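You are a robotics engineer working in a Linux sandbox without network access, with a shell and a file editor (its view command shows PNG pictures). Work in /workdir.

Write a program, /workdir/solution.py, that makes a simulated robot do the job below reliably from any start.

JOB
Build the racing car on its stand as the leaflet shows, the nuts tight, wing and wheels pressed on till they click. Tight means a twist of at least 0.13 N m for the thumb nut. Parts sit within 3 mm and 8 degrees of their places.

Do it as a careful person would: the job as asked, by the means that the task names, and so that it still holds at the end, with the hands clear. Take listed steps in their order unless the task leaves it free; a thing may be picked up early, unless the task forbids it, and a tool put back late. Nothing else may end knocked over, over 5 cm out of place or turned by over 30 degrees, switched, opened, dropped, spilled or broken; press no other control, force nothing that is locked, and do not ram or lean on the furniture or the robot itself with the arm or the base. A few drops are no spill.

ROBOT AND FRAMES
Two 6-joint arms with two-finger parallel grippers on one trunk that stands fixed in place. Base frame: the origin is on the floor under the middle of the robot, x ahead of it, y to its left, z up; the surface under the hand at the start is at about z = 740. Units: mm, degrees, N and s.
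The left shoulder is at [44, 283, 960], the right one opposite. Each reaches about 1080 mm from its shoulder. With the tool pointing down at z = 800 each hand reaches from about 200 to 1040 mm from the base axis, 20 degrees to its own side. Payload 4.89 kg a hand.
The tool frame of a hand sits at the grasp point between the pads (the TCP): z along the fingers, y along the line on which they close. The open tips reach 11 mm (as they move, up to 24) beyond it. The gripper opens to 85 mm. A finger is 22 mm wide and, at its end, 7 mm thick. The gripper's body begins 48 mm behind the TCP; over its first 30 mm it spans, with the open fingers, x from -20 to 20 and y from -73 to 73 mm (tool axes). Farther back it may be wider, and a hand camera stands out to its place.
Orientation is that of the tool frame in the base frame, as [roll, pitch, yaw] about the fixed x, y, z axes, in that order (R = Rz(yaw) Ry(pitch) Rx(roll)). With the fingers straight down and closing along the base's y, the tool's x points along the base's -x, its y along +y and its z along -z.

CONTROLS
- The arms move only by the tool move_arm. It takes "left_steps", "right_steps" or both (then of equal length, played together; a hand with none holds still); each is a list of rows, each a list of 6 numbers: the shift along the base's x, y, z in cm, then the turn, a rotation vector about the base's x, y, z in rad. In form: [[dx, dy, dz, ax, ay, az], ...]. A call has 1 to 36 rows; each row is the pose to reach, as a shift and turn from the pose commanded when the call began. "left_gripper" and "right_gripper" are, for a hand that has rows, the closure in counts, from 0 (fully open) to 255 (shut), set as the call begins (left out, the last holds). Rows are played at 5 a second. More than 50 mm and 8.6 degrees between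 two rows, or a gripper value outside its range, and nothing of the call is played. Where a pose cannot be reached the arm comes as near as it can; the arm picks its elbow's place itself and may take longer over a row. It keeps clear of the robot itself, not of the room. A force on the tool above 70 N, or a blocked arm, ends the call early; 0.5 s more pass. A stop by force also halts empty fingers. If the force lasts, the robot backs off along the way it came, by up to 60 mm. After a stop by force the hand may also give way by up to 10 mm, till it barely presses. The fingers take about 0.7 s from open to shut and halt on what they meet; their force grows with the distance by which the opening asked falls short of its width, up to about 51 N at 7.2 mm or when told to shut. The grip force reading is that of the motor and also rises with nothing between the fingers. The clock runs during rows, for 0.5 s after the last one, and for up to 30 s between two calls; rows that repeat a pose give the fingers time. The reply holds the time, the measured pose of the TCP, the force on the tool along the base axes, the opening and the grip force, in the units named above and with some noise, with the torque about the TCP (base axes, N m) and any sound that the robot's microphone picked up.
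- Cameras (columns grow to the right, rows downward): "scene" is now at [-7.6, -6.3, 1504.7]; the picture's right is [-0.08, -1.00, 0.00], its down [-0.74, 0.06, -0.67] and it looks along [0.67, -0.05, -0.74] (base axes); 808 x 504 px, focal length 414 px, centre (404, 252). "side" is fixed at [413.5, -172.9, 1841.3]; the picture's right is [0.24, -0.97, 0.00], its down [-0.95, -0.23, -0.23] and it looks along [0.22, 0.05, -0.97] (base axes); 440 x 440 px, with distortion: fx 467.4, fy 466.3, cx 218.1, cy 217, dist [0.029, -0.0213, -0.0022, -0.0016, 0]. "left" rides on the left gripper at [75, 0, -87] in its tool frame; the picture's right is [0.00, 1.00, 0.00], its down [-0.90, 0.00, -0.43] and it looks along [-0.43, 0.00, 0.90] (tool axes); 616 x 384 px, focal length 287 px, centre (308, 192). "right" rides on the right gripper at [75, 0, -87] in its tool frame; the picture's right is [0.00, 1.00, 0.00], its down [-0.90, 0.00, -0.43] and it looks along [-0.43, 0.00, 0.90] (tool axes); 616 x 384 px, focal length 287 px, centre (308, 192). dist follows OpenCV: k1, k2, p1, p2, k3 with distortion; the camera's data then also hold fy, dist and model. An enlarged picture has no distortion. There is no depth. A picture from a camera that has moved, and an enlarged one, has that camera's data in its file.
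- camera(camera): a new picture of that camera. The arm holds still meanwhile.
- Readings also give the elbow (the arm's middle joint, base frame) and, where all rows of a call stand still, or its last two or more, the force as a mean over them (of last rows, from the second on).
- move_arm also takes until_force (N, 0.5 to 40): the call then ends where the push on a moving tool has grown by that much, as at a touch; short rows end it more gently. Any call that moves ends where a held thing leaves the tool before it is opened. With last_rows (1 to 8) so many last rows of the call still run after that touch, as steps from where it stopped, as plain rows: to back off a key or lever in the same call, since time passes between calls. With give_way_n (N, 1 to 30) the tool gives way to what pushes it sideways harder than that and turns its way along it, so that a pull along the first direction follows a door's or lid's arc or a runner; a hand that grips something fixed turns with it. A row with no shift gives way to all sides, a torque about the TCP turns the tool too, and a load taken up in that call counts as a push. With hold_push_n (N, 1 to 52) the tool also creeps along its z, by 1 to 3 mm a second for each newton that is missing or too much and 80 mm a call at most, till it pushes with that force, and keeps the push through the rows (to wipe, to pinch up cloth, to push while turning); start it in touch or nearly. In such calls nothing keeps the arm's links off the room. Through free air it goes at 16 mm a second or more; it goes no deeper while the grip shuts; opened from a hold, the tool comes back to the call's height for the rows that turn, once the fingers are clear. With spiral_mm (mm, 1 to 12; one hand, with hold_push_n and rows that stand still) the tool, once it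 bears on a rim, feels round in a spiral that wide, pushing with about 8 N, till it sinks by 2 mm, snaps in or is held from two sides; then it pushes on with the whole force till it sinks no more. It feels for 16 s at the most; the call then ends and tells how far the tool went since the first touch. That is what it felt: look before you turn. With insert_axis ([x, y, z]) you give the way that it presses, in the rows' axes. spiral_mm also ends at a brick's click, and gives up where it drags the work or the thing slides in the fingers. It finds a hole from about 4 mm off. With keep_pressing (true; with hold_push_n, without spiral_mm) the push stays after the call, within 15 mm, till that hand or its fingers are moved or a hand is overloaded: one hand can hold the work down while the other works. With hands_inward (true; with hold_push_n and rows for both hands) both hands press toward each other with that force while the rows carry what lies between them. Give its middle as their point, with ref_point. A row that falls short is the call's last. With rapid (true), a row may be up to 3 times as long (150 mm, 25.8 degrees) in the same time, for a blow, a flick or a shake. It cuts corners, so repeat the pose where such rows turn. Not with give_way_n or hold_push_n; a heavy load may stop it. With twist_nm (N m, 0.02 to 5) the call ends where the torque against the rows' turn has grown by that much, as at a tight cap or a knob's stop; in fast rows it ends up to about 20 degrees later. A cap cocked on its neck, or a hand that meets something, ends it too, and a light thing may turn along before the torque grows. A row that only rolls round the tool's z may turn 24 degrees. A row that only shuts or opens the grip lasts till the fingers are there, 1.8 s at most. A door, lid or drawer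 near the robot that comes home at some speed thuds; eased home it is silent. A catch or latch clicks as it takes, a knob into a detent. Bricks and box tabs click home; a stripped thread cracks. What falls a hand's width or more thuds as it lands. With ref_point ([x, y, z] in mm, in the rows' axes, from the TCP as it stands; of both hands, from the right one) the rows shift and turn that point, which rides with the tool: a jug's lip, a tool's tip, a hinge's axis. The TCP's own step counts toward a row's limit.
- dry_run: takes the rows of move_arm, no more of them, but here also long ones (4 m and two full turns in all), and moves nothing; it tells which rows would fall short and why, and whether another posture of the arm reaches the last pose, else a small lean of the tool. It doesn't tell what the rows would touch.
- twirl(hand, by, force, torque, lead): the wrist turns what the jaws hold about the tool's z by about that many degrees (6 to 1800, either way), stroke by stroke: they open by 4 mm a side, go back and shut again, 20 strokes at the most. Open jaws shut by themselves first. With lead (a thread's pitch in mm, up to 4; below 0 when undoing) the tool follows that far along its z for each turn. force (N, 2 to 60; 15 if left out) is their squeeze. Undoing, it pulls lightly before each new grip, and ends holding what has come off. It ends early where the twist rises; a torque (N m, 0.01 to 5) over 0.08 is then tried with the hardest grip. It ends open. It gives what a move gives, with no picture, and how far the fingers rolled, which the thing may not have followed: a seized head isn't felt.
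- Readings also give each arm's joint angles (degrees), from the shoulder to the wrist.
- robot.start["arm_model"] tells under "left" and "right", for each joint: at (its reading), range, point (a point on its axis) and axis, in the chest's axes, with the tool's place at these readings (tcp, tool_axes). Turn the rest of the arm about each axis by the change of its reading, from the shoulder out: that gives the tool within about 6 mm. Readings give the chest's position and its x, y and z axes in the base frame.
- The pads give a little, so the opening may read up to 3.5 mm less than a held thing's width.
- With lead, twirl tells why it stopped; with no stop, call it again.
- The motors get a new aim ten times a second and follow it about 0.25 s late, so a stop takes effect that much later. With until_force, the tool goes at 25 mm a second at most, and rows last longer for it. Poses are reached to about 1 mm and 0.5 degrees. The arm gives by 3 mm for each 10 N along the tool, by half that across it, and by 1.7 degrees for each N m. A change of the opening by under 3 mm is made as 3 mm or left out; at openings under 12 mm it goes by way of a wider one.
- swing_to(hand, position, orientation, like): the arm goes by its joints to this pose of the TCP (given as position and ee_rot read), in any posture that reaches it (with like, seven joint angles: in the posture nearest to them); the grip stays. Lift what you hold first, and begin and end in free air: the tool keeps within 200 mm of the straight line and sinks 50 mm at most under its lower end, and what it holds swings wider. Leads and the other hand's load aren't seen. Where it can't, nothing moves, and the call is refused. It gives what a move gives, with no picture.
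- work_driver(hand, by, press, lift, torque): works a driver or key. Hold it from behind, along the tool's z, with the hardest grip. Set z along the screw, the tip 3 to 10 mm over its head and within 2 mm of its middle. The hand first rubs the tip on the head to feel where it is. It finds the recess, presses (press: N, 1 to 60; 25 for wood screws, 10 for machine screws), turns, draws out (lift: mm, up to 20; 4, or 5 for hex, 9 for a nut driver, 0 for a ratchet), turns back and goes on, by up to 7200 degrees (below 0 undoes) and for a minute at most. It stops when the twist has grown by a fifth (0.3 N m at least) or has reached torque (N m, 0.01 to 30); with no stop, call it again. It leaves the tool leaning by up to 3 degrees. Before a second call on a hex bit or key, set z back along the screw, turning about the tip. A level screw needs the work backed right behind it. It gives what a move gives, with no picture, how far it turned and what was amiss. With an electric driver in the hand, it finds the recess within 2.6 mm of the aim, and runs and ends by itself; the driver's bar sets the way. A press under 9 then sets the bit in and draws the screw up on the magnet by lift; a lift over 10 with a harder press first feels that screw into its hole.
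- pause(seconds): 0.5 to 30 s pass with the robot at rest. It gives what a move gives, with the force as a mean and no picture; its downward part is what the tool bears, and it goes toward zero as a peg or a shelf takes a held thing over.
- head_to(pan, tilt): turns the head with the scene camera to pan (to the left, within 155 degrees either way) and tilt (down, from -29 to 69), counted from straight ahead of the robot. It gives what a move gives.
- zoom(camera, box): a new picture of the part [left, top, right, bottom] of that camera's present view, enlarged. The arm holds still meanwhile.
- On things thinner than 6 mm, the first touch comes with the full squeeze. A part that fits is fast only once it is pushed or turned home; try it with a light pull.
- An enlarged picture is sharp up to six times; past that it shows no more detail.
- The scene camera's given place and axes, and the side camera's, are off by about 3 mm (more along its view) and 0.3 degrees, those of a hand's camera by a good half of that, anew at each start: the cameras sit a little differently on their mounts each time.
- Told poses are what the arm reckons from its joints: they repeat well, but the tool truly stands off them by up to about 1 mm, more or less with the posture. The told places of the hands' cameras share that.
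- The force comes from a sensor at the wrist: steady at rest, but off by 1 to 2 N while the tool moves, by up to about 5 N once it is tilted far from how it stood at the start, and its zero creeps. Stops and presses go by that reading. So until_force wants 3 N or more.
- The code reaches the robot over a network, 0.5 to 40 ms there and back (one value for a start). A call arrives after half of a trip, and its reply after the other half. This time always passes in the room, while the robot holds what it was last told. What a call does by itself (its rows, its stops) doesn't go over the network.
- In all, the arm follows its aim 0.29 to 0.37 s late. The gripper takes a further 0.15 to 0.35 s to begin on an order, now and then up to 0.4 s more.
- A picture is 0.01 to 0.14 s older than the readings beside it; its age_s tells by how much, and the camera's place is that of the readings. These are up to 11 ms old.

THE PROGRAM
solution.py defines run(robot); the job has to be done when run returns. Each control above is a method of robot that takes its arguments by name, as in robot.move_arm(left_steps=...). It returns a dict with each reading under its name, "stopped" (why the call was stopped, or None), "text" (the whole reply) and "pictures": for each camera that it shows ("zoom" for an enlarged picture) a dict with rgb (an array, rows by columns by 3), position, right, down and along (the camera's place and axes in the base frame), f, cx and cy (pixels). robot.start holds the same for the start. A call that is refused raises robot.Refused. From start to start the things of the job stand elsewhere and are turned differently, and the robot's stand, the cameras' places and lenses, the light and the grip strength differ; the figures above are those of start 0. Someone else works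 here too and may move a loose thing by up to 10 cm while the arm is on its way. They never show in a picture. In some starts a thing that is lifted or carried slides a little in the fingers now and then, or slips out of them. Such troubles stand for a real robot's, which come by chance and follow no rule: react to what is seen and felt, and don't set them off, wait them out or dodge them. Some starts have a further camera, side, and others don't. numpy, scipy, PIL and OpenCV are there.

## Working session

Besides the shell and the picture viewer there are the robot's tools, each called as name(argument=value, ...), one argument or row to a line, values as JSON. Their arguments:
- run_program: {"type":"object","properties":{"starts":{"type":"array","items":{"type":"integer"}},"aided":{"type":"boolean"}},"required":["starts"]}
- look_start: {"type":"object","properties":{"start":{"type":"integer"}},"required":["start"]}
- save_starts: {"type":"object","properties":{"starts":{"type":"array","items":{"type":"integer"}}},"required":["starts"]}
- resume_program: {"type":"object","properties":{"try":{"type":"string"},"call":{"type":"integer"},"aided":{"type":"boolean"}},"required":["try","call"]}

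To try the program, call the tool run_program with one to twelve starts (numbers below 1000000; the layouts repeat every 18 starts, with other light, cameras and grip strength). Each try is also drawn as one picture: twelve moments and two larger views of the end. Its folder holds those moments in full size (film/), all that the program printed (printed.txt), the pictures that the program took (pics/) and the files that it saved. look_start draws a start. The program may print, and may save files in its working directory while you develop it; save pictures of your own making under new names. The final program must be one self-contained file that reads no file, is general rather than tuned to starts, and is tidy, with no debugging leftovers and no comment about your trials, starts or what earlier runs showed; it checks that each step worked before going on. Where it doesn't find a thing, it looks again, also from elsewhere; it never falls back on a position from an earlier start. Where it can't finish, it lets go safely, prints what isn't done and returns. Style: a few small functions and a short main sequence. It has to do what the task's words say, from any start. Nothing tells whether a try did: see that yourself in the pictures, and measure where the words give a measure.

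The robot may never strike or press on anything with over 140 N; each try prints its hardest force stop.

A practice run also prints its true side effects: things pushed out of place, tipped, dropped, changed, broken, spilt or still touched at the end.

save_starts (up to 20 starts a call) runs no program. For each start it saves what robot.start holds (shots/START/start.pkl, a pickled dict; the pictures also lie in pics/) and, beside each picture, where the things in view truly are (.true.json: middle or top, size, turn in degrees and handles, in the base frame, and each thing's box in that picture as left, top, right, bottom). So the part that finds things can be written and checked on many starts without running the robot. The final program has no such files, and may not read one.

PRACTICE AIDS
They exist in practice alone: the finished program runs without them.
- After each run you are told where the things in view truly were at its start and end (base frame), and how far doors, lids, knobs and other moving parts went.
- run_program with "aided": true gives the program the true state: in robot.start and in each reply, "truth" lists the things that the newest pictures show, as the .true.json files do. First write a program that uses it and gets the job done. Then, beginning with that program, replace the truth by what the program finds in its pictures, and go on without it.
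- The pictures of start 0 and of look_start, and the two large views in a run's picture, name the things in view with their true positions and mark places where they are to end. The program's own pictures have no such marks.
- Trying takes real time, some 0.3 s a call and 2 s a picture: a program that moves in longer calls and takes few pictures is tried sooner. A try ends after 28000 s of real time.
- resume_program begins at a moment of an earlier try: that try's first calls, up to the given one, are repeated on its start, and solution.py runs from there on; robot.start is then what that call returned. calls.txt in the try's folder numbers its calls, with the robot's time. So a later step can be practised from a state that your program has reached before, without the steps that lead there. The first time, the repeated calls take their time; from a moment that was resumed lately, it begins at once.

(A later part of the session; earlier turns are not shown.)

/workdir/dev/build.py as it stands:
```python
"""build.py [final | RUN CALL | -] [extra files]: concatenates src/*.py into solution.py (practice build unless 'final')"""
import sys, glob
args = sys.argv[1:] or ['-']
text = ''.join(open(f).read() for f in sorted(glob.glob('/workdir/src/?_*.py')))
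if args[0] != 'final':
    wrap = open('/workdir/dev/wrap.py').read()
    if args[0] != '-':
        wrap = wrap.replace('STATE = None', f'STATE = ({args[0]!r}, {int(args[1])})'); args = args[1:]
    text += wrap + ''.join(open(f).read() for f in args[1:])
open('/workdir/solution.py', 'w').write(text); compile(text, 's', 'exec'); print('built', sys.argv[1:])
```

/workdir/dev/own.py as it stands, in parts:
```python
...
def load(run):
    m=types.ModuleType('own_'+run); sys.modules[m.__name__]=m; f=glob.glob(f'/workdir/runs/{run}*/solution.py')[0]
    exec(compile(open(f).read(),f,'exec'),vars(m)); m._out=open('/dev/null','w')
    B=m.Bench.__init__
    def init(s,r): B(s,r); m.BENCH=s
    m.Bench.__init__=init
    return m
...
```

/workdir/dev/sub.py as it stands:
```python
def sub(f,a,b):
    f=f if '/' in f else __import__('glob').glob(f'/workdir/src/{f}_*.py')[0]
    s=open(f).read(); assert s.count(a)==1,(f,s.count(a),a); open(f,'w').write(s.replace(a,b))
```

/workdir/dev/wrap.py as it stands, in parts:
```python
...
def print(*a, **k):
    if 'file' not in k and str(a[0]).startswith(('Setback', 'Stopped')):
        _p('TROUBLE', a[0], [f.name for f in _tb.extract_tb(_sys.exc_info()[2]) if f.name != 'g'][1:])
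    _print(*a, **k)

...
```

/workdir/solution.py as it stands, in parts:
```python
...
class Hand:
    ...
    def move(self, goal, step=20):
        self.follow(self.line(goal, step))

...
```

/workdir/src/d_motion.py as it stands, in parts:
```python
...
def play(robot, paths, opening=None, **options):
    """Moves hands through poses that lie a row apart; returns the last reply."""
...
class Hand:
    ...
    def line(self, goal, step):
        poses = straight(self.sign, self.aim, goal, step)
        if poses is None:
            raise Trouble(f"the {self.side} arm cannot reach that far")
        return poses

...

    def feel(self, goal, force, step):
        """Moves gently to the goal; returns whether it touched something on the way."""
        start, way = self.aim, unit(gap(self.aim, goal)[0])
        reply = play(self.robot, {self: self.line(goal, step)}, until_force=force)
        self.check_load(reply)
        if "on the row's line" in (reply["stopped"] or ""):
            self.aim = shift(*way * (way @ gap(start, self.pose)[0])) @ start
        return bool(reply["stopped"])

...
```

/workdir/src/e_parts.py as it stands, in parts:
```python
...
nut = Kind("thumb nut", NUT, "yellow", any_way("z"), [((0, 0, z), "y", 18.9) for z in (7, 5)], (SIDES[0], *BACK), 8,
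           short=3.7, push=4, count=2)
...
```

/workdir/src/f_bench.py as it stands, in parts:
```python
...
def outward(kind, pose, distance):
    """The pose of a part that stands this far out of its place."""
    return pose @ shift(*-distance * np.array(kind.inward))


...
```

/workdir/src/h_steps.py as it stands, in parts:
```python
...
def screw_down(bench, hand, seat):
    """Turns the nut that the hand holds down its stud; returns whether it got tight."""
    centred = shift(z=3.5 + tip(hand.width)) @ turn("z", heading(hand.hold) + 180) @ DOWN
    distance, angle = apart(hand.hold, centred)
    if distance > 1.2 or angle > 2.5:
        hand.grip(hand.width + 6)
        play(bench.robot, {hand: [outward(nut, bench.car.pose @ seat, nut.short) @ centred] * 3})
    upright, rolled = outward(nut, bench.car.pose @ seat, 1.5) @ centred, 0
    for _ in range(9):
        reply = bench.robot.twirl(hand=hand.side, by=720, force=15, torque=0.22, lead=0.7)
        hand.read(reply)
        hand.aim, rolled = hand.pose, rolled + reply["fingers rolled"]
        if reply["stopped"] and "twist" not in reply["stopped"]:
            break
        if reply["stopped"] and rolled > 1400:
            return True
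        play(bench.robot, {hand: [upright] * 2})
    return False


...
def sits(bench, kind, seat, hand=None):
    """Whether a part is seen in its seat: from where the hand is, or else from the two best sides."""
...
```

run_program(
  starts=[124,125,126,127,128,129],
)

```text
start 124: the program ran to its end; ended at 1274 s after 571 calls; force stops 0; side effects: none; picture: runs/067_start124/film.png
truly, at the start (base frame, mm): car battery middle [740.0, 353.0, 751.0], turned 175.0 degrees; finned controller middle [618.0, -51.0, 751.0], turned 114.0 degrees; small receiver middle [508.0, -146.0, 749.0], turned -142.0 degrees; steering servo middle [342.0, -49.0, 757.0], turned 161.0 degrees; car motor middle [386.0, 139.0, 753.0], turned 113.0 degrees; battery strap middle [630.0, 404.0, 747.0], turned 177.0 degrees; front bumper middle [704.0, -182.0, 748.0], turned -61.0 degrees; aerial tube middle [621.0, -143.0, 808.0], turned -102.0 degrees; racing wheel middle [465.0, 323.0, 776.0], turned 3.0 degrees; racing wheel middle [469.0, 255.0, 776.0], turned -177.0 degrees; racing wheel middle [549.0, 327.0, 776.0], turned 3.0 degrees; racing wheel middle [552.0, 260.0, 776.0], turned -177.0 degrees; thumb nut middle [569.0, -183.0, 746.0], turned -28.0 degrees; thumb nut middle [677.0, -23.0, 746.0], turned 110.0 degrees; rear wing middle [696.0, 213.0, 750.0], turned -148.0 degrees; aerial block middle [621.0, -143.0, 751.0], turned -102.0 degrees
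truly, at the end (base frame, mm): car battery middle [601.0, 84.0, 794.0], turned 91.0 degrees; finned controller middle [644.0, 35.0, 794.0], turned 91.0 degrees; small receiver middle [604.0, 35.0, 792.0], turned -89.0 degrees; steering servo middle [557.0, 34.0, 800.0], turned -90.0 degrees; car motor middle [686.0, 61.0, 798.0], turned 91.0 degrees; battery strap middle [602.0, 83.0, 812.0], turned 91.0 degrees; front bumper middle [487.0, 58.0, 791.0], turned 91.0 degrees; aerial tube middle [685.0, 24.0, 843.0], turned -84.0 degrees; racing wheel middle [515.0, 128.0, 796.0], turned 1.0 degrees; racing wheel middle [716.0, -8.0, 796.0], turned -179.0 degrees; racing wheel middle [715.0, 130.0, 796.0], turned 1.0 degrees; racing wheel middle [516.0, -10.0, 796.0], turned -179.0 degrees; thumb nut middle [660.0, 85.0, 815.0], turned -7.0 degrees; thumb nut middle [542.0, 83.0, 815.0], turned 67.0 degrees; rear wing middle [746.0, 62.0, 840.0], turned -89.0 degrees; propeller duct middle [545.0, -458.0, 754.0], turned -90.0 degrees
Setback: the receiver slipped out of the fingers.
The car is built.

start 125: the program ran to its end; ended at 729 s after 340 calls; force stops 0; side effects: rc strap is still touched; rc nut1 is still touched; rc nut1 does not stay where it was left; picture: runs/067_start125/film.png
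truly, at the start (base frame, mm): car battery middle [769.0, 220.0, 751.0], turned 96.0 degrees; finned controller middle [463.0, -422.0, 751.0], turned 76.0 degrees; small receiver middle [541.0, -31.0, 749.0], turned -160.0 degrees; steering servo middle [491.0, -270.0, 757.0], turned -175.0 degrees; car motor middle [774.0, 68.0, 753.0], turned -127.0 degrees; battery strap middle [820.0, 154.0, 747.0], turned 79.0 degrees; front bumper middle [410.0, -110.0, 748.0], turned 99.0 degrees; aerial tube middle [631.0, -320.0, 808.0], turned -125.0 degrees; racing wheel middle [497.0, 154.0, 776.0], turned 26.0 degrees; racing wheel middle [526.0, 92.0, 776.0], turned -154.0 degrees; racing wheel middle [572.0, 190.0, 776.0], turned 26.0 degrees; racing wheel middle [602.0, 129.0, 776.0], turned -154.0 degrees; thumb nut middle [560.0, -129.0, 746.0], turned -165.0 degrees; thumb nut middle [767.0, -34.0, 746.0], turned -9.0 degrees; rear wing middle [723.0, -166.0, 750.0], turned 4.0 degrees; car chassis middle [664.0, -90.0, 811.0], turned -90.0 degrees
truly, at the end (base frame, mm): car battery middle [518.0, -114.0, 766.0], turned 168.0 degrees; finned controller middle [575.0, -82.0, 767.0], turned 169.0 degrees; small receiver middle [567.0, -121.0, 766.0], turned -11.0 degrees; steering servo middle [629.0, -156.0, 748.0], turned -125.0 degrees; car motor middle [558.0, -37.0, 768.0], turned -11.0 degrees; battery strap middle [518.0, -113.0, 784.0], turned 169.0 degrees; front bumper middle [410.0, -110.0, 748.0], turned 99.0 degrees; aerial tube middle [631.0, -320.0, 808.0], turned -125.0 degrees; racing wheel middle [518.0, 261.0, 776.0], turned 3.0 degrees; racing wheel middle [522.0, 214.0, 777.0], turned -92.0 degrees; racing wheel middle [602.0, 270.0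, 776.0], turned 5.0 degrees; racing wheel middle [607.0, 203.0, 776.0], turned -177.0 degrees; thumb nut middle [560.0, -128.0, 747.0], turned -164.0 degrees; thumb nut middle [506.0, -171.0, 789.0], turned 123.0 degrees; rear wing middle [723.0, -166.0, 750.0], turned 4.0 degrees; car chassis middle [543.0, -108.0, 783.0], turned -11.0 degrees
truly, parts that move: brown mailer right front ear turns from 90 (shut) to 0 (open) degrees: -0 at the start, -0 to -0 on the way, -0 at the end
Setback: row 1 steps farther than a row can; nothing moved.
Setback: the car is not where it should be.
Setback: the right arm met something.
Setback: the right arm met something.
Setback: the right arm met something.
Setback: the right arm met something.
Setback: the right arm met something.
Setback: the right arm met something.
Stopped because the right arm met something. Not done: thumb nut, thumb nut, aerial, wing, bumper, wheel, wheel, wheel, wheel.
Setback: the right arm met something.
Setback: the right arm met something.
Setback: the right arm met something.
Setback: the right arm met something.
Setback: the right arm met something.
Setback: the right arm met something.
Setback: the right arm met something.
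Setback: the right arm met something.

start 126: the program ran to its end; ended at 1457 s after 703 calls; force stops 0; side effects: none; picture: runs/067_start126/film.png
truly, at the start (base frame, mm): car battery middle [737.0, 77.0, 751.0], turned -44.0 degrees; finned controller middle [511.0, -32.0, 751.0], turned -139.0 degrees; small receiver middle [562.0, -220.0, 749.0], turned 13.0 degrees; steering servo middle [855.0, -392.0, 757.0], turned -2.0 degrees; car motor middle [815.0, -192.0, 753.0], turned -21.0 degrees; battery strap middle [582.0, 250.0, 747.0], turned -102.0 degrees; front bumper middle [683.0, -237.0, 748.0], turned -101.0 degrees; aerial tube middle [644.0, -340.0, 808.0], turned -109.0 degrees; racing wheel middle [511.0, 125.0, 776.0], turned 20.0 degrees; racing wheel middle [534.0, 61.0, 776.0], turned -160.0 degrees; racing wheel middle [590.0, 153.0, 776.0], turned 20.0 degrees; racing wheel middle [613.0, 89.0, 776.0], turned -160.0 degrees; thumb nut middle [759.0, -160.0, 746.0], turned 83.0 degrees; rear wing middle [775.0, -328.0, 750.0], turned -91.0 degrees; wheel board middle [561.0, 107.0, 746.0], turned -70.0 degrees; propeller duct middle [645.0, -492.0, 754.0], turned -90.0 degrees
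truly, at the end (base frame, mm): car battery middle [704.0, -67.0, 794.0], turned -90.0 degrees; finned controller middle [746.0, -115.0, 794.0], turned -90.0 degrees; small receiver middle [706.0, -115.0, 792.0], turned -90.0 degrees; steering servo middle [659.0, -115.0, 800.0], turned -90.0 degrees; car motor middle [788.0, -91.0, 797.0], turned 91.0 degrees; battery strap middle [704.0, -66.0, 812.0], turned -90.0 degrees; front bumper middle [590.0, -91.0, 791.0], turned -90.0 degrees; aerial tube middle [787.0, -127.0, 843.0], turned -94.0 degrees; racing wheel middle [618.0, -22.0, 796.0], turned 0.0 degrees; racing wheel middle [818.0, -159.0, 796.0], turned -180.0 degrees; racing wheel middle [818.0, -21.0, 796.0], turned 0.0 degrees; racing wheel middle [618.0, -159.0, 796.0], turned -180.0 degrees; thumb nut middle [645.0, -67.0, 815.0], turned 55.0 degrees; thumb nut middle [763.0, -66.0, 815.0], turned -155.0 degrees; rear wing middle [848.0, -90.0, 840.0], turned -90.0 degrees; brown mailer right front ear middle [548.0, 549.0, 741.0], turned to -0.0 degrees (shut 90.0, open 0.0)
truly, parts that move: brown mailer right front ear turns from 90 (shut) to 0 (open) degrees: -0 at the start, -0 to -0 on the way, -0 at the end; brown mailer front wall turns from 90 (shut) to 0 (open) degrees: 0 at the start, 0 to 0 on the way, 0 at the end
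The car is built.

start 127: the program ran to its end; ended at 1511 s after 723 calls; force stops 0; side effects: none; picture: runs/067_start127/film.png
truly, at the start (base frame, mm): car battery middle [729.0, 117.0, 751.0], turned 114.0 degrees; finned controller middle [469.0, -42.0, 751.0], turned 171.0 degrees; small receiver middle [475.0, 13.0, 749.0], turned -53.0 degrees; steering servo middle [365.0, -286.0, 757.0], turned -121.0 degrees; car motor middle [612.0, 143.0, 753.0], turned -6.0 degrees; battery strap middle [753.0, -17.0, 747.0], turned -178.0 degrees; front bumper middle [581.0, -292.0, 748.0], turned -180.0 degrees; aerial tube middle [581.0, -188.0, 808.0], turned -80.0 degrees; racing wheel middle [449.0, 274.0, 776.0], turned 5.0 degrees; racing wheel middle [454.0, 206.0, 776.0], turned -175.0 degrees; racing wheel middle [533.0, 281.0, 776.0], turned 5.0 degrees; racing wheel middle [538.0, 213.0, 776.0], turned -175.0 degrees; thumb nut middle [541.0, 48.0, 746.0], turned 21.0 degrees; thumb nut middle [687.0, -115.0, 746.0], turned 106.0 degrees; rear wing middle [710.0, -199.0, 750.0], turned -98.0 degrees; propeller duct middle [665.0, -392.0, 754.0], turned -90.0 degrees
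truly, at the end (base frame, mm): car battery middle [605.0, 34.0, 794.0], turned 91.0 degrees; finned controller middle [648.0, -14.0, 794.0], turned -89.0 degrees; small receiver middle [608.0, -14.0, 792.0], turned -89.0 degrees; steering servo middle [561.0, -15.0, 800.0], turned -89.0 degrees; car motor middle [689.0, 11.0, 798.0], turned 91.0 degrees; battery strap middle [604.0, 34.0, 812.0], turned -89.0 degrees; front bumper middle [492.0, 9.0, 791.0], turned -89.0 degrees; aerial tube middle [689.0, -26.0, 843.0], turned -75.0 degrees; racing wheel middle [518.0, 78.0, 796.0], turned 1.0 degrees; racing wheel middle [720.0, -57.0, 796.0], turned 1.0 degrees; racing wheel middle [718.0, 81.0, 796.0], turned 1.0 degrees; racing wheel middle [520.0, -60.0, 796.0], turned -179.0 degrees; thumb nut middle [664.0, 35.0, 815.0], turned -7.0 degrees; thumb nut middle [546.0, 33.0, 815.0], turned 131.0 degrees; rear wing middle [749.0, 12.0, 840.0], turned -89.0 degrees; propeller duct middle [545.0, -508.0, 754.0], turned -90.0 degrees
truly, parts that move: brown mailer right front ear turns from 90 (shut) to 0 (open) degrees: -0 at the start, -0 to -0 on the way, -0 at the end
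The car is built.

start 128: the program ran to its end; ended at 1617 s after 769 calls; force stops 0; side effects: none; picture: runs/067_start128/film.png
truly, at the start (base frame, mm): car battery middle [630.0, 264.0, 751.0], turned 63.0 degrees; finned controller middle [706.0, -68.0, 751.0], turned -73.0 degrees; small receiver middle [511.0, -54.0, 749.0], turned -6.0 degrees; steering servo middle [874.0, -300.0, 757.0], turned 51.0 degrees; car motor middle [697.0, 33.0, 753.0], turned 97.0 degrees; battery strap middle [641.0, 157.0, 747.0], turned -135.0 degrees; front bumper middle [565.0, 39.0, 748.0], turned -170.0 degrees; aerial tube middle [604.0, -258.0, 808.0], turned -117.0 degrees; racing wheel middle [416.0, 203.0, 776.0], turned -6.0 degrees; racing wheel middle [409.0, 135.0, 776.0], turned 174.0 degrees; racing wheel middle [500.0, 194.0, 776.0], turned -6.0 degrees; racing wheel middle [492.0, 126.0, 776.0], turned 174.0 degrees; thumb nut middle [662.0, -125.0, 746.0], turned -63.0 degrees; thumb nut middle [698.0, -168.0, 746.0], turned -131.0 degrees; rear wing middle [610.0, -182.0, 750.0], turned 0.0 degrees; wheel board middle [453.0, 165.0, 746.0], turned -96.0 degrees
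truly, at the end (base frame, mm): car battery middle [603.0, -15.0, 794.0], turned 90.0 degrees; finned controller middle [645.0, -65.0, 794.0], turned -90.0 degrees; small receiver middle [605.0, -64.0, 792.0], turned -90.0 degrees; steering servo middle [558.0, -65.0, 800.0], turned -90.0 degrees; car motor middle [687.0, -40.0, 798.0], turned -90.0 degrees; battery strap middle [602.0, -16.0, 812.0], turned -90.0 degrees; front bumper middle [488.0, -40.0, 791.0], turned 90.0 degrees; aerial tube middle [686.0, -77.0, 843.0], turned -111.0 degrees; racing wheel middle [717.0, 29.0, 796.0], turned 0.0 degrees; racing wheel middle [516.0, -109.0, 796.0], turned 180.0 degrees; racing wheel middle [517.0, 29.0, 796.0], turned 0.0 degrees; racing wheel middle [716.0, -109.0, 796.0], turned 0.0 degrees; thumb nut middle [544.0, -16.0, 815.0], turned -127.0 degrees; thumb nut middle [662.0, -16.0, 815.0], turned -127.0 degrees; rear wing middle [747.0, -40.0, 840.0], turned -90.0 degrees; brown mailer right front ear middle [448.0, 599.0, 741.0], turned to -0.0 degrees (shut 90.0, open 0.0)
truly, parts that move: brown mailer right front ear turns from 90 (shut) to 0 (open) degrees: -0 at the start, -0 to -0 on the way, -0 at the end
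Setback: the motor slipped out of the fingers.
Setback: the wheel slipped out of the fingers.
The car is built.

start 129: the program ran to its end; ended at 1552 s after 851 calls; force stops 0; side effects: none; picture: runs/067_start129/film.png
truly, at the start (base frame, mm): car battery middle [406.0, 239.0, 751.0], turned -55.0 degrees; finned controller middle [432.0, -115.0, 751.0], turned 6.0 degrees; small receiver middle [406.0, -175.0, 749.0], turned -49.0 degrees; steering servo middle [513.0, -191.0, 757.0], turned 45.0 degrees; car motor middle [835.0, -271.0, 753.0], turned 161.0 degrees; battery strap middle [570.0, 78.0, 747.0], turned 80.0 degrees; front bumper middle [676.0, -146.0, 748.0], turned -119.0 degrees; aerial tube middle [563.0, -297.0, 808.0], turned -114.0 degrees; racing wheel middle [518.0, 214.0, 776.0], turned 2.0 degrees; racing wheel middle [521.0, 146.0, 776.0], turned -178.0 degrees; racing wheel middle [602.0, 217.0, 776.0], turned 2.0 degrees; racing wheel middle [605.0, 149.0, 776.0], turned -178.0 degrees; thumb nut middle [462.0, 60.0, 746.0], turned 9.0 degrees; thumb nut middle [585.0, -196.0, 746.0], turned 23.0 degrees; rear wing middle [715.0, -273.0, 750.0], turned -61.0 degrees; propeller duct middle [665.0, -442.0, 754.0], turned -90.0 degrees
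truly, at the end (base frame, mm): car battery middle [603.0, -16.0, 794.0], turned -89.0 degrees; finned controller middle [646.0, -64.0, 794.0], turned -89.0 degrees; small receiver middle [606.0, -65.0, 792.0], turned -89.0 degrees; steering servo middle [559.0, -65.0, 800.0], turned -89.0 degrees; car motor middle [687.0, -39.0, 798.0], turned 91.0 degrees; battery strap middle [603.0, -16.0, 812.0], turned -89.0 degrees; front bumper middle [489.0, -42.0, 791.0], turned -89.0 degrees; aerial tube middle [687.0, -76.0, 843.0], turned -94.0 degrees; racing wheel middle [516.0, 28.0, 796.0], turned 1.0 degrees; racing wheel middle [718.0, -107.0, 796.0], turned -179.0 degrees; racing wheel middle [716.0, 30.0, 796.0], turned -180.0 degrees; racing wheel middle [518.0, -110.0, 796.0], turned -179.0 degrees; thumb nut middle [544.0, -17.0, 815.0], turned 2.0 degrees; thumb nut middle [662.0, -15.0, 815.0], turned 30.0 degrees; rear wing middle [747.0, -38.0, 840.0], turned -90.0 degrees; brown mailer right front ear middle [448.0, 599.0, 741.0], turned to -0.0 degrees (shut 90.0, open 0.0)
truly, parts that move: brown mailer right front ear turns from 90 (shut) to 0 (open) degrees: -0 at the start, -0 to -0 on the way, -0 at the end
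Setback: the servo slipped out of the fingers.
Setback: the strap is no longer where it was.
Setback: the strap does not go in.
The car is built.
```

```bash
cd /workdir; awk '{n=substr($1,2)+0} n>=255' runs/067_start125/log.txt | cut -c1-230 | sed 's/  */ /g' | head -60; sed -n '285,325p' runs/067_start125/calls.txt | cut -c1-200
```

```text
[257 431s] confirm thumb nut 0 True 0.65 v2 [506.8 -31. 740. 150.3] moved [0.7 0.3] 
[257 431s] plan thumb nut seat ('right', 0, 0, array([0., 0., 4.]), array([594., -66., 809., 15.])) 1.1s
[261 444s] last look thumb nut True 0.62 [1.2 0.2] 
[265 452s] picked thumb nut 18.5
[269 456s] hold 0.48 [-0.03 -0.03 0.03 0.02 -1.09 0. ]
[269 456s] car right [-0.36 0.12 -0.03 -0. 0.02 -0.05] 0.69
[273 462s] left 4.32 [-0.17 0.4 0. ]
[274 515s] ! twirl ['fingers rolled: 720.0']
[276 570s] ! twirl ['fingers rolled: 720.0']
[278 631s] ! twirl ['fingers rolled: 720.0']
[278 631s] TROUBLE Setback: row 1 steps farther than a row can; nothing moved. ['fit', 'screw_down', 'play', 'play', 'call', 'call', '_answer']
[288 650s] askew 0.51 [584.9 -66.2 822.2 -93.2 65.6 -62.1] 5s
[288 650s] confirm thumb nut 1 True 0.58 v3 [592.9 -65.7 809.3 73.9] moved [0.6 1.7] 
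[288 650s] plan thumb nut seat ('right', 1, 0, array([0., 0., 1.]), array([594., -67., 809., 15.])) 1.1s
[292 665s] last look thumb nut True 0.49 [0.2 2.1] 
[296 673s] picked thumb nut 18.5
[300 676s] TROUBLE Setback: the car is not where it should be. ['fit', 'insert', 'sight_car', 'sight_chassis']
[303 682s] TROUBLE Setback: the right arm met something. ['recover', 'put_down', 'travel', 'follow']
[305 684s] TROUBLE Setback: the right arm met something. ['recover', 'put_down', 'travel', 'follow']
[307 687s] TROUBLE Setback: the right arm met something. ['recover', 'put_down', 'travel', 'follow']
[309 690s] TROUBLE Setback: the right arm met something. ['recover', 'put_down', 'travel', 'follow']
[311 693s] TROUBLE Setback: the right arm met something. ['recover', 'put_down', 'travel', 'follow']
[313 696s] TROUBLE Setback: the right arm met something. ['recover', 'put_down', 'travel', 'follow']
[313 696s] TROUBLE Stopped because the right arm met something. Not done: thumb nut, thumb nut, aerial, wing, bumper, wheel, wheel, wheel, wheel. ['persist']
[315 699s] TROUBLE Setback: the right arm met something. ['stand_back', 'recover', 'put_down', 'travel', 'follow']
[317 702s] TROUBLE Setback: the right arm met something. ['recover', 'put_down', 'travel', 'follow']
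[319 705s] TROUBLE Setback: the right arm met something. ['recover', 'put_down', 'travel', 'follow']
[322 709s] TROUBLE Setback: the right arm met something. ['recover', 'put_down', 'travel', 'follow']
[326 713s] hold 0.52 [ 0.38 -0.24 3.49 -0. -2.12 -0. ]
[327 714s] TROUBLE Setback: the right arm met something. ['recover', 'put_down', 'move', 'follow']
[331 720s] TROUBLE Setback: the right arm met something. ['recover', 'put_down', 'travel', 'follow']
[335 723s] hold 0.56 [ 0.32 0.06 -2.41 0.02 -1.56 0. ]
[336 725s] TROUBLE Setback: the right arm met something. ['recover', 'put_down', 'move', 'follow']
[339 729s] TROUBLE Setback: the right arm met something. ['recover', 'put_down', 'travel', 'follow']
[339 729s] END real 1097 cpu 83
285 641.0 s zoom
286 648.5 s move_arm
287 649.5 s pause
288 649.5 s zoom
289 658.0 s move_arm
290 663.7 s move_arm
291 664.7 s pause
292 664.7 s zoom
293 665.9 s move_arm
294 669.4 s move_arm
295 671.6 s move_arm
296 673.1 s move_arm
297 674.8 s move_arm
298 675.8 s pause
299 675.9 s camera
300 675.9 s zoom
301 678.7 s move_arm
302 678.7 s camera
303 681.6 s move_arm
304 681.6 s camera
305 684.5 s move_arm
306 684.5 s camera
307 687.4 s move_arm
308 687.4 s camera
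309 690.3 s move_arm
310 690.3 s camera
311 693.2 s move_arm
312 693.3 s camera
313 696.2 s move_arm
314 696.2 s camera
315 699.1 s move_arm
316 699.1 s camera
317 702.0 s move_arm
318 702.0 s camera
319 704.9 s move_arm
320 705.0 s camera
321 707.9 s move_arm
322 709.0 s move_arm
323 709.0 s camera
324 711.9 s move_arm
325 712.9 s pause
```

View /workdir/runs/067_start125/film.png

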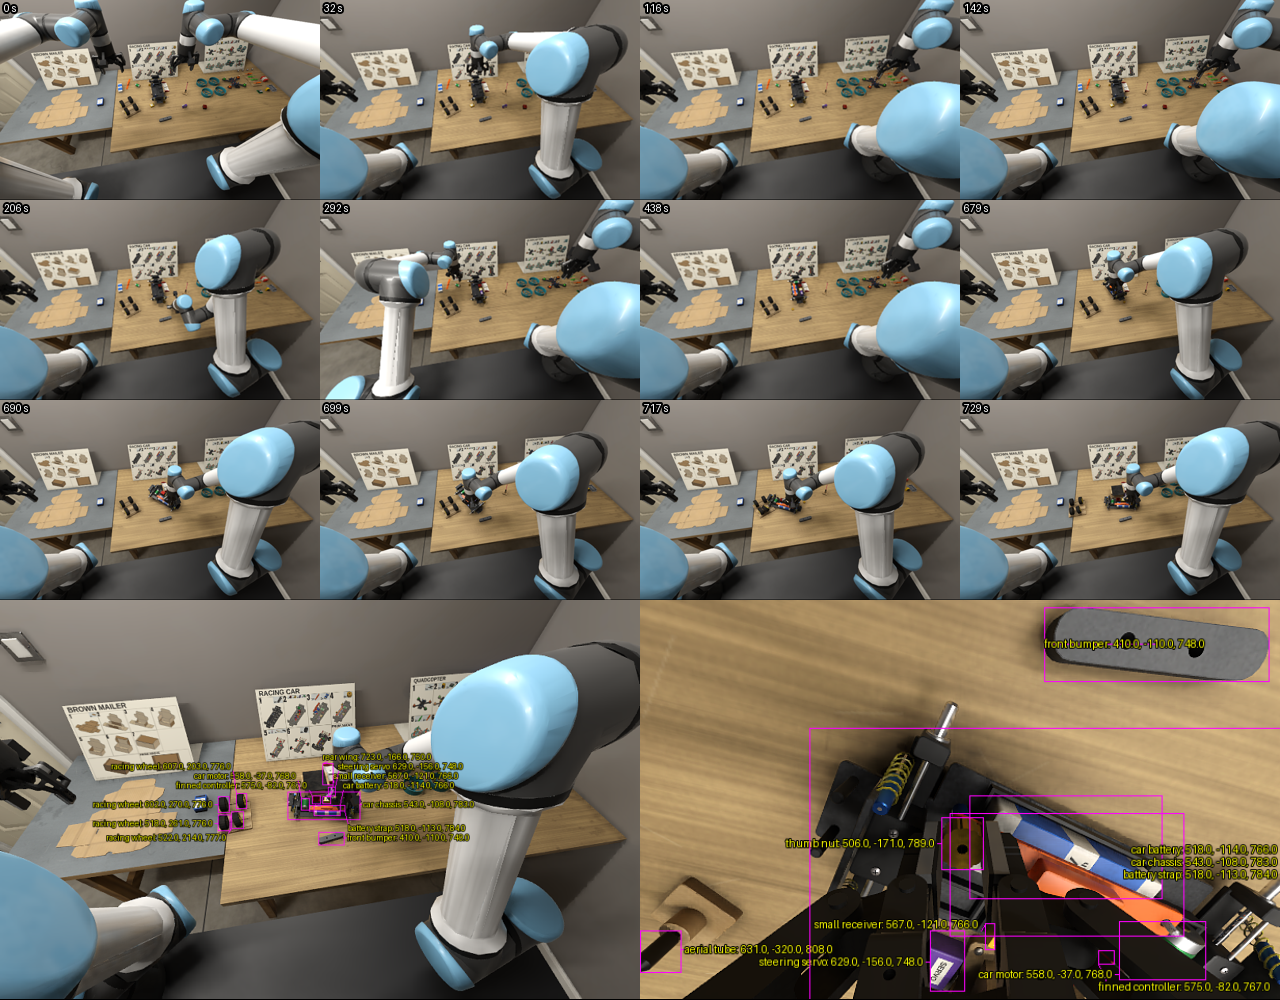

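```bash
cd /workdir; python3 - <<'EOF'
import pickle,numpy as np,glob
L=pickle.load(open('runs/067_start125/log.pkl','rb'))
for i in range(272,282):
    n,a,r=L[i]
    print(i,n,{k:v for k,v in a.items() if 'steps' not in k},r.get('right_position'),r.get('right_ee_rot'),r.get('right_opening'),r.get('right_contact_force'),r.get('right_wrist_torque'),r.get('right_joint angles',[0])[-1],r.get('strokes'),r.get('stopped'))
print(L[278][2]['text'][:900])
EOF
python3 - <<'EOF'
import pickle,numpy as np,glob
for f in sorted(glob.glob('/workdir/runs/06[67]*/log.pkl')):
    L=pickle.load(open(f,'rb')); out=[]
    for i,(n,a,r) in enumerate(L):
        if n=='twirl':
            s=a['hand']; prev=next(L[j][2] for j in range(i-1,0,-1) if s+'_ee_rot' in L[j][2])
            d=(np.array(r[s+'_ee_rot'])-prev[s+'_ee_rot']+180)%360-180
            out.append(f"{r['fingers rolled']:.0f}{'T' if r['stopped'] else ''}:{d[2]:.0f}/{np.hypot(*d[:2]):.1f}")
    print(f[14:26],*out)
EOF
```

```text
272 move_arm {} [593.6, -66.9, 847.4] [-180.0, -0.1, -165.3] 18.5 [-0.8, -0.6, -0.7] [0.1, -0.11, 0.02] 6.7 None None
273 move_arm {'until_force': 4} [593.3, -66.7, 841.4] [179.8, 0.0, -165.2] 18.5 [-1.2, -1.0, 1.9] [0.2, -0.04, 0.02] 6.6 None None
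274 twirl {'hand': 'right', 'by': 720, 'force': 15, 'torque': 0.22, 'lead': 0.7} [593.4, -66.3, 840.8] [179.6, 0.2, -165.4] 27.9 [-0.7, -1.2, 0.1] [0.19, -0.08, 0.0] 6.7 6 None
275 move_arm {} [594.5, -66.3, 838.2] [-180.0, 0.0, -164.9] 27.9 [-0.5, -0.9, -0.2] [0.15, -0.07, 0.01] 6.4 None None
276 twirl {'hand': 'right', 'by': 720, 'force': 15, 'torque': 0.22, 'lead': 0.7} [593.2, -66.2, 837.8] [-180.0, 0.0, -165.0] 27.9 [-0.8, -0.1, 0.5] [0.02, -0.11, 0.0] 6.5 6 None
277 move_arm {} [594.1, -66.6, 837.9] [-180.0, 0.0, -165.0] 27.9 [-1.0, -0.2, 0.5] [0.03, -0.14, 0.0] 6.4 None None
278 twirl {'hand': 'right', 'by': 720, 'force': 15, 'torque': 0.22, 'lead': 0.7} [592.8, -65.9, 837.6] [179.3, 0.1, -104.4] 27.9 [0.7, 0.0, -0.4] [0.0, 0.11, -0.01] -54.3 6 None
279 move_arm {} [594.8, -66.1, 857.1] [179.8, -0.1, -165.0] 27.9 [-0.1, -0.2, -0.4] [0.06, 0.0, -0.01] 6.3 None None
280 move_arm {'right_gripper': 0} [574.2, -76.1, 911.3] [179.9, 5.0, -150.2] 85.3 [-0.2, -0.9, -0.1] [0.15, -0.03, -0.01] -8.8 None None
281 pause {'seconds': 0.5} [574.3, -76.1, 911.2] [179.9, 5.0, -150.3] 85.3 [-0.2, -0.9, -0.3] [0.16, -0.02, 0.0] -8.8 None None
t: 631.4
left_position: [399.6, 519.7, 1099.8]
left_ee_rot: [-179.7, 0.2, -179.9]
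left_contact_force: [0.4, -0.2, 0.3]
left_mean force: [0.45, -0.1, 0.2]
left_wrist_torque: [0.03, 0.07, 0.01]
left_opening: 84.8
left_grip_force: 0.1
left_joint angles: [-38.8, -22.8, 0.0, 114.2, 91.4, 89.7, -38.7]
left_elbow: [-64.0, 310.8, 1351.9]
right_position: [592.8, -65.9, 837.6]
right_ee_rot: [179.3, 0.1, -104.4]
right_contact_force: [0.7, 0.0, -0.4]
right_mean force: [0.51, -0.08, -0.3]
right_wrist_torque: [0.0, 0.11, -0.01]
right_opening: 27.9
right_grip_force: 0.1
right_joint angles: [21.3, 31.2, 0.0, 97.2, 127.9, 89.5, -54.3]
right_elbow: [262.1, -333.0, 1324.1]
chest position: [-0.1, -0.0, 960.0]
chest axes: [[1.0, 0.0, 0.0], [0.0, 1.0, 0.0], [0.0, 0.0, 1.0]]
head pan, tilt: [-8.8, 51.3]
fingers rolled: 720.0
strokes: 6
066_start118 720:1/0.8 720:0/1.0 720:0/0.7 0T:-15/0.0 720:0/1.1 720:0/0.3 720:0/0.6 7T:-16/0.0
066_start119 720:0/1.0 720:-0/0.8 720:0/0.7 1T:-10/0.1 720:0/0.3 720:0/0.7 720:-0/0.3 1T:-9/0.1
066_start120 720:0/0.9 720:0/0.7 720:0/1.0 0T:-9/0.0 720:0/1.1 720:-0/0.7 720:-0/0.6 8T:-19/0.2
066_start121 720:0/0.8 720:-1/1.1 720:0/0.1 9T:-24/0.1 720:0/1.1 720:-0/0.5 720:0/0.4 9T:-23/0.1
066_start122 720:0/0.2 720:0/0.2 720:0/0.7 16T:-22/0.1 720:-0/0.6 720:-0/1.1 720:0/0.7 0T:-6/0.1
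066_start123 720:0/0.9 720:0/0.6 720:-0/0.8 9T:-13/0.1 720:-0/0.4 720:-0/0.9 720:0/0.5 9T:-20/0.2
067_start124 720:-0/0.7 720:0/0.6 720:0/0.5 0T:-9/0.0 720:0/0.3 720:0/0.9 720:0/0.5 8T:-22/0.2
067_start125 720:-0/0.3 720:-0/0.0 720:61/0.7
067_start126 720:1/0.6 720:0/0.9 720:0/0.3 8T:-19/0.3 720:-0/0.7 720:-0/0.6 720:0/0.7 1T:-6/0.1
067_start127 720:-0/0.5 720:0/0.9 720:-1/0.8 0T:-5/0.1 720:0/0.9 720:0/0.4 720:-0/0.6 9T:-22/0.4
067_start128 720:0/1.1 720:-0/0.6 720:0/0.9 8T:-22/0.1 720:0/0.4 720:-0/0.3 720:-0/0.7 8T:-21/0.0
067_start129 720:-0/0.9 720:-0/0.3 720:-0/0.7 1T:-14/0.1 720:-0/0.5 720:-0/0.4 720:-0/0.5 1T:-16/0.3
```

```bash
cd /workdir/dev; cat > /tmp/e.py <<'EOF'
from sub import sub
sub('h', '''        play(bench.robot, {hand: [outward(nut, bench.car.pose @ seat, nut.short) @ centred] * 3})
''', '''        hand.steer(outward(nut, bench.car.pose @ seat, nut.short) @ centred)
''')
sub('h', '''        play(bench.robot, {hand: [upright] * 2})
''', '''        hand.steer(upright)
''')
sub('d', '''    def feel(self, goal, force, step):
''', '''    def steer(self, goal):
        """Moves the open fingers about a thing that stays between them."""
        play(self.robot, {self: self.line(goal, 5) + [goal]})

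    def feel(self, goal, force, step):
''')
EOF
PYTHONPATH=.:$PYTHONPATH python3 /tmp/e.py; cd ..; n=$(grep -a 'strap does not' runs/067_start129/log.txt | head -1 | cut -c2-4); awk -v b=$n '{n=substr($1,2)+0} n>=b-165 && n<=b+45' runs/067_start129/log.txt | cut -c1-150 | sed 's/  */ /g' | awk 'NR<28 || NR>88'
```

```text
[289 445s] hold 0.45 [ 0.12 0.15 0.03 0.15 -0.18 0.05]
[289 445s] car left [-0.21 0.39 0.09 0. -0.02 0.24] 0.65
[292 450s] left 10.11 [ 1.76 -0.59 0. ]
[296 452s] hold 0.45 [-0.25 0.01 0.1 0.15 -0.69 0.06]
[296 452s] car left [-0.12 0.31 -0.05 0. -0.04 0.21] 0.68
[302 458s] hold 0.45 [ 0.12 -0.06 3.22 0.03 0.02 0.17]
[302 458s] car left [-0.74 0.54 0.15 0. -0.03 0.51] 0.67
[304 463s] left 8.2 [1.04 0.52 0. ]
[308 465s] hold 0.46 [ 0.19 0.08 -0.01 0.11 -0.26 -0.13]
[308 465s] car left [-0.73 0.61 0.14 0. -0.01 0.47] 0.66
[310 469s] left 8.46 [ 0.63 -1.2 0. ]
[314 472s] hold 0.46 [ 0.27 0.04 -0. 0.12 -0.22 -0.07]
[314 472s] car left [-0.68 0.45 0.03 -0. -0.03 0.44] 0.70
[316 476s] left 8.81 [-0.41 -0. 0. ]
[320 478s] hold 0.46 [ 0.04 0. -0.02 0.09 -0.32 0.02]
[320 478s] car left [-0.66 0.47 -0.01 0.01 -0.03 0.43] 0.66
[323 484s] left 7.78 [ 1.73 -0.05 0. ]
[327 486s] hold 0.51 [-0.46 0.03 -0.09 -0.01 -0.45 0.04]
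[327 486s] car left [-0.76 0.35 0.19 0. -0.02 0.43] 0.70
[330 492s] left 6.41 [ 0.18 -1.55 0. ]
[334 495s] hold 0.47 [ 0.04 -0.06 0.04 -0.09 -0.12 0.17]
[334 495s] car left [-0.67 0.43 0.25 -0. -0.03 0.52] 0.69
[338 502s] left 5.64 [-0.23 1.02 0. ]
[342 504s] hold 0.47 [-0.03 -0.02 -0.02 0.03 -0.39 -0.16]
[342 504s] car left [-0.78 0.51 0.17 0.01 -0.03 0.51] 0.70
[347 512s] left 7.26 [ 1.37 -0.22 0. ]
[351 514s] hold 0.47 [-0.12 -0.03 -0.05 -0.06 -0.2 0.07]
```

```bash
cd /workdir; grep -a -n 'strap' runs/067_start129/log.txt | cut -c1-170 | sed 's/  */ /g'; awk '{n=substr($1,2)+0} n>=235 && n<=300' runs/067_start129/log.txt | grep -a 'hold\|left [0-9]' | grep -av car | cut -c1-100 | sed 's/  */ /g'| head -24;  awk '{n=substr($1,2)+0} n>=300 && n<=500' runs/067_start129/log.txt | grep -a '  left [0-9-]' | sed 's/  */ /g' | tr '\n' ' '
```

```text
4:[37 46s] spot strap [[572.0, 77.0, 740.0, 170.0]] 0.8s
22:[67 107s] confirm strap 0 True 0.85 v1 [570.9 78.2 740. 170. ] moved [2.1 0. ] 
82:[209 339s] plan strap seat ('left', 0, 0, array([0. , 0. , 5.5]), array([604., -16., 806., -0.])) 0.6s
83:[213 345s] last look strap False 0.04 [0.6 0.3] 
84:[213 345s] TROUBLE Setback: the strap is no longer where it was. ['fit', 'fetch', 'pick']
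86:[222 360s] confirm strap 0 True 0.67 v3 [619.1 52.8 741.5 170. ] moved [54.5 0.5] 
87:[222 360s] plan strap seat ('left', 0, 0, array([-12. , 0. , 5.5]), array([604., -16., 806., -0.])) 0.2s
88:[226 373s] last look strap True 0.63 [0.5 0.1] 
89:[230 381s] picked strap 11.9
179:[451 633s] TROUBLE Setback: the strap does not go in. ['fit', 'insert']
186:[479 672s] confirm strap 0 True 0.70 v2 [437.8 -88.8 740. 89.3] moved [ 8.7 179.3] 
192:[494 688s] plan strap seat ('right', 0, 0, array([0. , 0. , 5.5]), array([602., -16., 806., 0.])) 0.1s
193:[498 695s] last look strap True 0.79 [0.3 0.5] 
194:[502 703s] picked strap 11.9
199:[514 719s] SEAT strap True 3 0.77 [ 0.2 0.1 -0.4 0.6 -0.5 0.1] 
[237 390s] left 5.23 [ 0.26 -0.2 0. ]
[241 393s] hold 0.37 [ 0.42 -0.09 -0.08 -0.19 -2.5 0.33]
[245 400s] left 5.65 [ 0.18 -0.07 0. ]
[249 402s] hold 0.38 [-0.41 0.09 2.67 -0.26 -4.87 0.15]
[252 407s] left 8.63 [ 0.31 -0.55 0. ]
[256 410s] hold 0.41 [-1.03 0.02 -0.11 -0.1 -0.76 0.01]
[259 416s] left 6.12 [-0.68 -0.29 0. ]
[263 418s] hold 0.47 [ 0.18 0.02 -2.28 0.06 -4.54 -0.16]
[268 425s] left 11.61 [1.09 0.28 0. ]
[272 427s] hold 0.48 [-0.35 -0.1 0. -0.16 -0.43 0.23]
[277 434s] left 10.13 [ 0.57 -1.25 0. ]
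[281 437s] hold 0.47 [-0.56 0.11 0. 0.01 -0.86 -0.22]
[285 443s] left 10.05 [-0.19 0.53 0. ]
[289 445s] hold 0.45 [ 0.12 0.15 0.03 0.15 -0.18 0.05]
[292 450s] left 10.11 [ 1.76 -0.59 0. ]
[296 452s] hold 0.45 [-0.25 0.01 0.1 0.15 -0.69 0.06]
[304 463s] left 8.2 [1.04 0.52 0. ] [310 469s] left 8.46 [ 0.63 -1.2 0. ] [316 476s] left 8.81 [-0.41 -0. 0. ] [323 484s] left 7.78 [ 1.73 -0.05 0. ] [330 492s] left 6.41 [ 0.18 -1.55 0. ] [338 502s] left 5.64 [-0.23 1.02 0. ] [347 512s] left 7.26 [ 1.37 -0.22 0. ] [354 520s] left 6.11 [-0.65 -0.57 0. ] [362 530s] left 6.36 [1.85 1.08 0. ] [369 538s] left 7.28 [ 0.4 -1.66 0. ] [376 545s] left 11.02 [0.21 0.54 0. ] [382 552s] left 6.59 [ 1.94 -0.23 0. ] [388 558s] left 11.11 [-0.37 -1.46 0. ] [397 568s] left 9.5 [1.39 1.27 0. ] [406 578s] left 5.01 [ 1.39 -2. 0. ] [413 586s] left 12.06 [-1.15 0.11 0. ] [420 594s] left 5.02 [1.94 0.87 0. ] [428 604s] left 3.01 [ 0.06 -1.11 0. ] [437 614s] left 4.46 [ 0.26 -1.26 0. ] [444 624s] left 3.73 [ 0.39 -1.57 0. ] [450 632s] left 3.75 [-0.36 -1.36 0. ] 
```

```bash
cd /workdir; for d in runs/066* runs/067*; do echo "$d $(head -1 $d/log.txt | cut -c1-45) first: $(grep -a '  car [lr]' $d/log.txt | head -1 | cut -d'[' -f3 | cut -c1-20) last: $(grep -a '  car [lr]' $d/log.txt | tail -2 | cut -c1-72 | sed 's/  */ /g' | tr '\n' ' ')"; done
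```

```text
runs/066_start118 [32 44s] car [667.9 -40.5 739.8  -0.1] leafle first: -219.67  -20.22  -40 last: [713 1522s] car right [-0.36 -0.12 -0.13 -0.01 -0. 0.75] 0.54 [717 1527s] car right [-0.42 0.18 0.06 0.02 0.04 0.8 ] 0.57 
runs/066_start119 [32 45s] car [717.9 -90.  739.9  -0. ] leafle first: -219.59  -59.93  -39 last: [636 1361s] car right [ 3.51 0.21 -0. -0. -0. 0.87] 0.56 [646 1377s] car right [ 0.39 0.57 0.11 0. -0. 0.02] 0.61 
runs/066_start120 [32 46s] car [767.4  59.8 740.9  -0. ] leafle first: -139.38 -280.11  -40 last: [805 1655s] car right [ 0.76 0.33 0.25 -0. 0. 0.49] 0.56 [816 1674s] car left [-0.14 0.59 -0.53 -0.01 0.03 0.43] 0.52 
runs/066_start121 [32 43s] car [667.6  60.9 741.2   0.2] leafle first: -1.18 -1.09 -1.58  0 last: [735 1474s] car left [ 0.25 -1.01 -1.21 0.01 0.03 0.34] 0.53 [739 1482s] car right [ 1.72 -0.39 -0.66 -0. -0. 0.82] 0.62 
runs/066_start122 [32 45s] car [717.6 -40.1 740.2   0. ] leafle first: -0.3   0.18 -0.29  0 last: [602 1334s] car right [0.81 0.41 0.04 0. 0. 0.71] 0.41 [612 1348s] car right [ 0.83 -0.13 0.14 -0.03 -0.01 0.67] 0.57 
runs/066_start123 [32 44s] car [616.8 -40.  740.1  -0.1] leafle first: -239.56    0.5   -39 last: [679 1460s] car left [ 2.27 -0.07 0.87 -0. 0.01 0.8 ] 0.59 [683 1470s] car right [ 1.78 0.26 0.78 -0. -0.01 1.01] 0.60 
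runs/067_start124 [32 45s] car [617.1  60.2 740.3  -0. ] leafle first: -0.22 -0.17 -0.02  0 last: [560 1250s] car left [-2.34 0.34 -0.85 0.01 -0. 0.68] 0.59 [564 1258s] car right [-1.56 0.2 -0.24 -0.01 -0.01 0.84] 0.56 
runs/067_start125 [32 44s] car [667.5 -91.1 740.6  -0.1] leafle first: -0.11  0.09 -0.25 -0 last: [235 383s] car left [0.01 1.1 0.22 0.01 0. 0.09] 0.52 [269 456s] car right [-0.36 0.12 -0.03 -0. 0.02 -0.05] 0.69 
runs/067_start126 [32 45s] car [716.6 -89.3 739.2   0. ] leafle first: -240.58 -120.56  -39 last: [692 1439s] car right [ 0.63 -0.06 0.31 -0.01 0. 0.07] 0.49 [702 1452s] car right [ 0.62 -0.44 0.27 -0.01 0. 0.05] 0.53 
runs/067_start127 [32 44s] car [617.4   9.8 740.1  -0. ] leafle first: -240.01    0.17  -40 last: [712 1487s] car left [ 1.85 0.18 0.52 0. -0. 0.68] 0.55 [716 1496s] car right [ 1.83 0.38 0.79 -0. -0. 0.8 ] 0.47 
runs/067_start128 [32 45s] car [618.4 -40.3 741.2  -0. ] leafle first: -200.16   -0.02  -40 last: [752 1587s] car right [ 3.09 0.19 -0.38 -0. -0.01 0.78] 0.57 [762 1604s] car right [-0.5 0.67 0.06 0.01 -0.01 -0.08] 0.53 
runs/067_start129 [32 43s] car [617.7 -40.1 740.7  -0.1] leafle first: -0.11  0.17 -0.05  0 last: [840 1530s] car left [-0.07 0.11 0.33 -0.01 0.01 0.81] 0.61 [844 1539s] car right [ 0.16 0.58 0.26 -0. 0.01 0.97] 0.53 
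```

```bash
cd /workdir/dev; cat > /tmp/e.py <<'EOF'
from sub import sub
sub('h', '''    """Does one step of the leaflet, as far as it is still to do, and checks it."""
''', '''    """Does one step of the leaflet, as far as it is still to do, and checks it.

    What has clicked home or got tight is never taken again, as the car would come along.
    """
''')
sub('h', '''    if not sits(bench, *bench.fitted[-1], hand):
        bench.fitted.pop()
''', '''    if not (sits(bench, *bench.fitted[-1], hand) or kind.snaps or kind is nut and tight):
        bench.fitted.pop()
''')
sub('h', '''            hand.move(lift @ hand.aim, 1)
            hand.move(lift @ bench.stand @ hold, 1)
            hand.move(bench.stand @ hold, 1)
''', '''            with suppress(Trouble):
                for pose in (lift @ hand.aim, lift @ bench.stand @ hold, bench.stand @ hold):
                    hand.move(pose, 1)
''')
sub('h', '''straighten, 2.2)''', '''straighten, 1.5)''')
EOF
PYTHONPATH=.:$PYTHONPATH python3 /tmp/e.py; cd ..; python3 dev/build.py final; awk 'length>120' solution.py; python3 dev/build.py -; sed -n '/^def screw_down/,/^def brace/p' src/h_steps.py
```

```text
built ['final']
built ['-']
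def screw_down(bench, hand, seat):
    """Turns the nut that the hand holds down its stud; returns whether it got tight."""
    centred = shift(z=3.5 + tip(hand.width)) @ turn("z", heading(hand.hold) + 180) @ DOWN
    distance, angle = apart(hand.hold, centred)
    if distance > 1.2 or angle > 2.5:
        hand.grip(hand.width + 6)
        hand.steer(outward(nut, bench.car.pose @ seat, nut.short) @ centred)
    upright, rolled = outward(nut, bench.car.pose @ seat, 1.5) @ centred, 0
    for _ in range(9):
        reply = bench.robot.twirl(hand=hand.side, by=720, force=15, torque=0.22, lead=0.7)
        hand.read(reply)
        hand.aim, rolled = hand.pose, rolled + reply["fingers rolled"]
        if reply["stopped"] and "twist" not in reply["stopped"]:
            break
        if reply["stopped"] and rolled > 1400:
            return True
        hand.steer(upright)
    return False


def brace(bench, helper, kind, seat):
```

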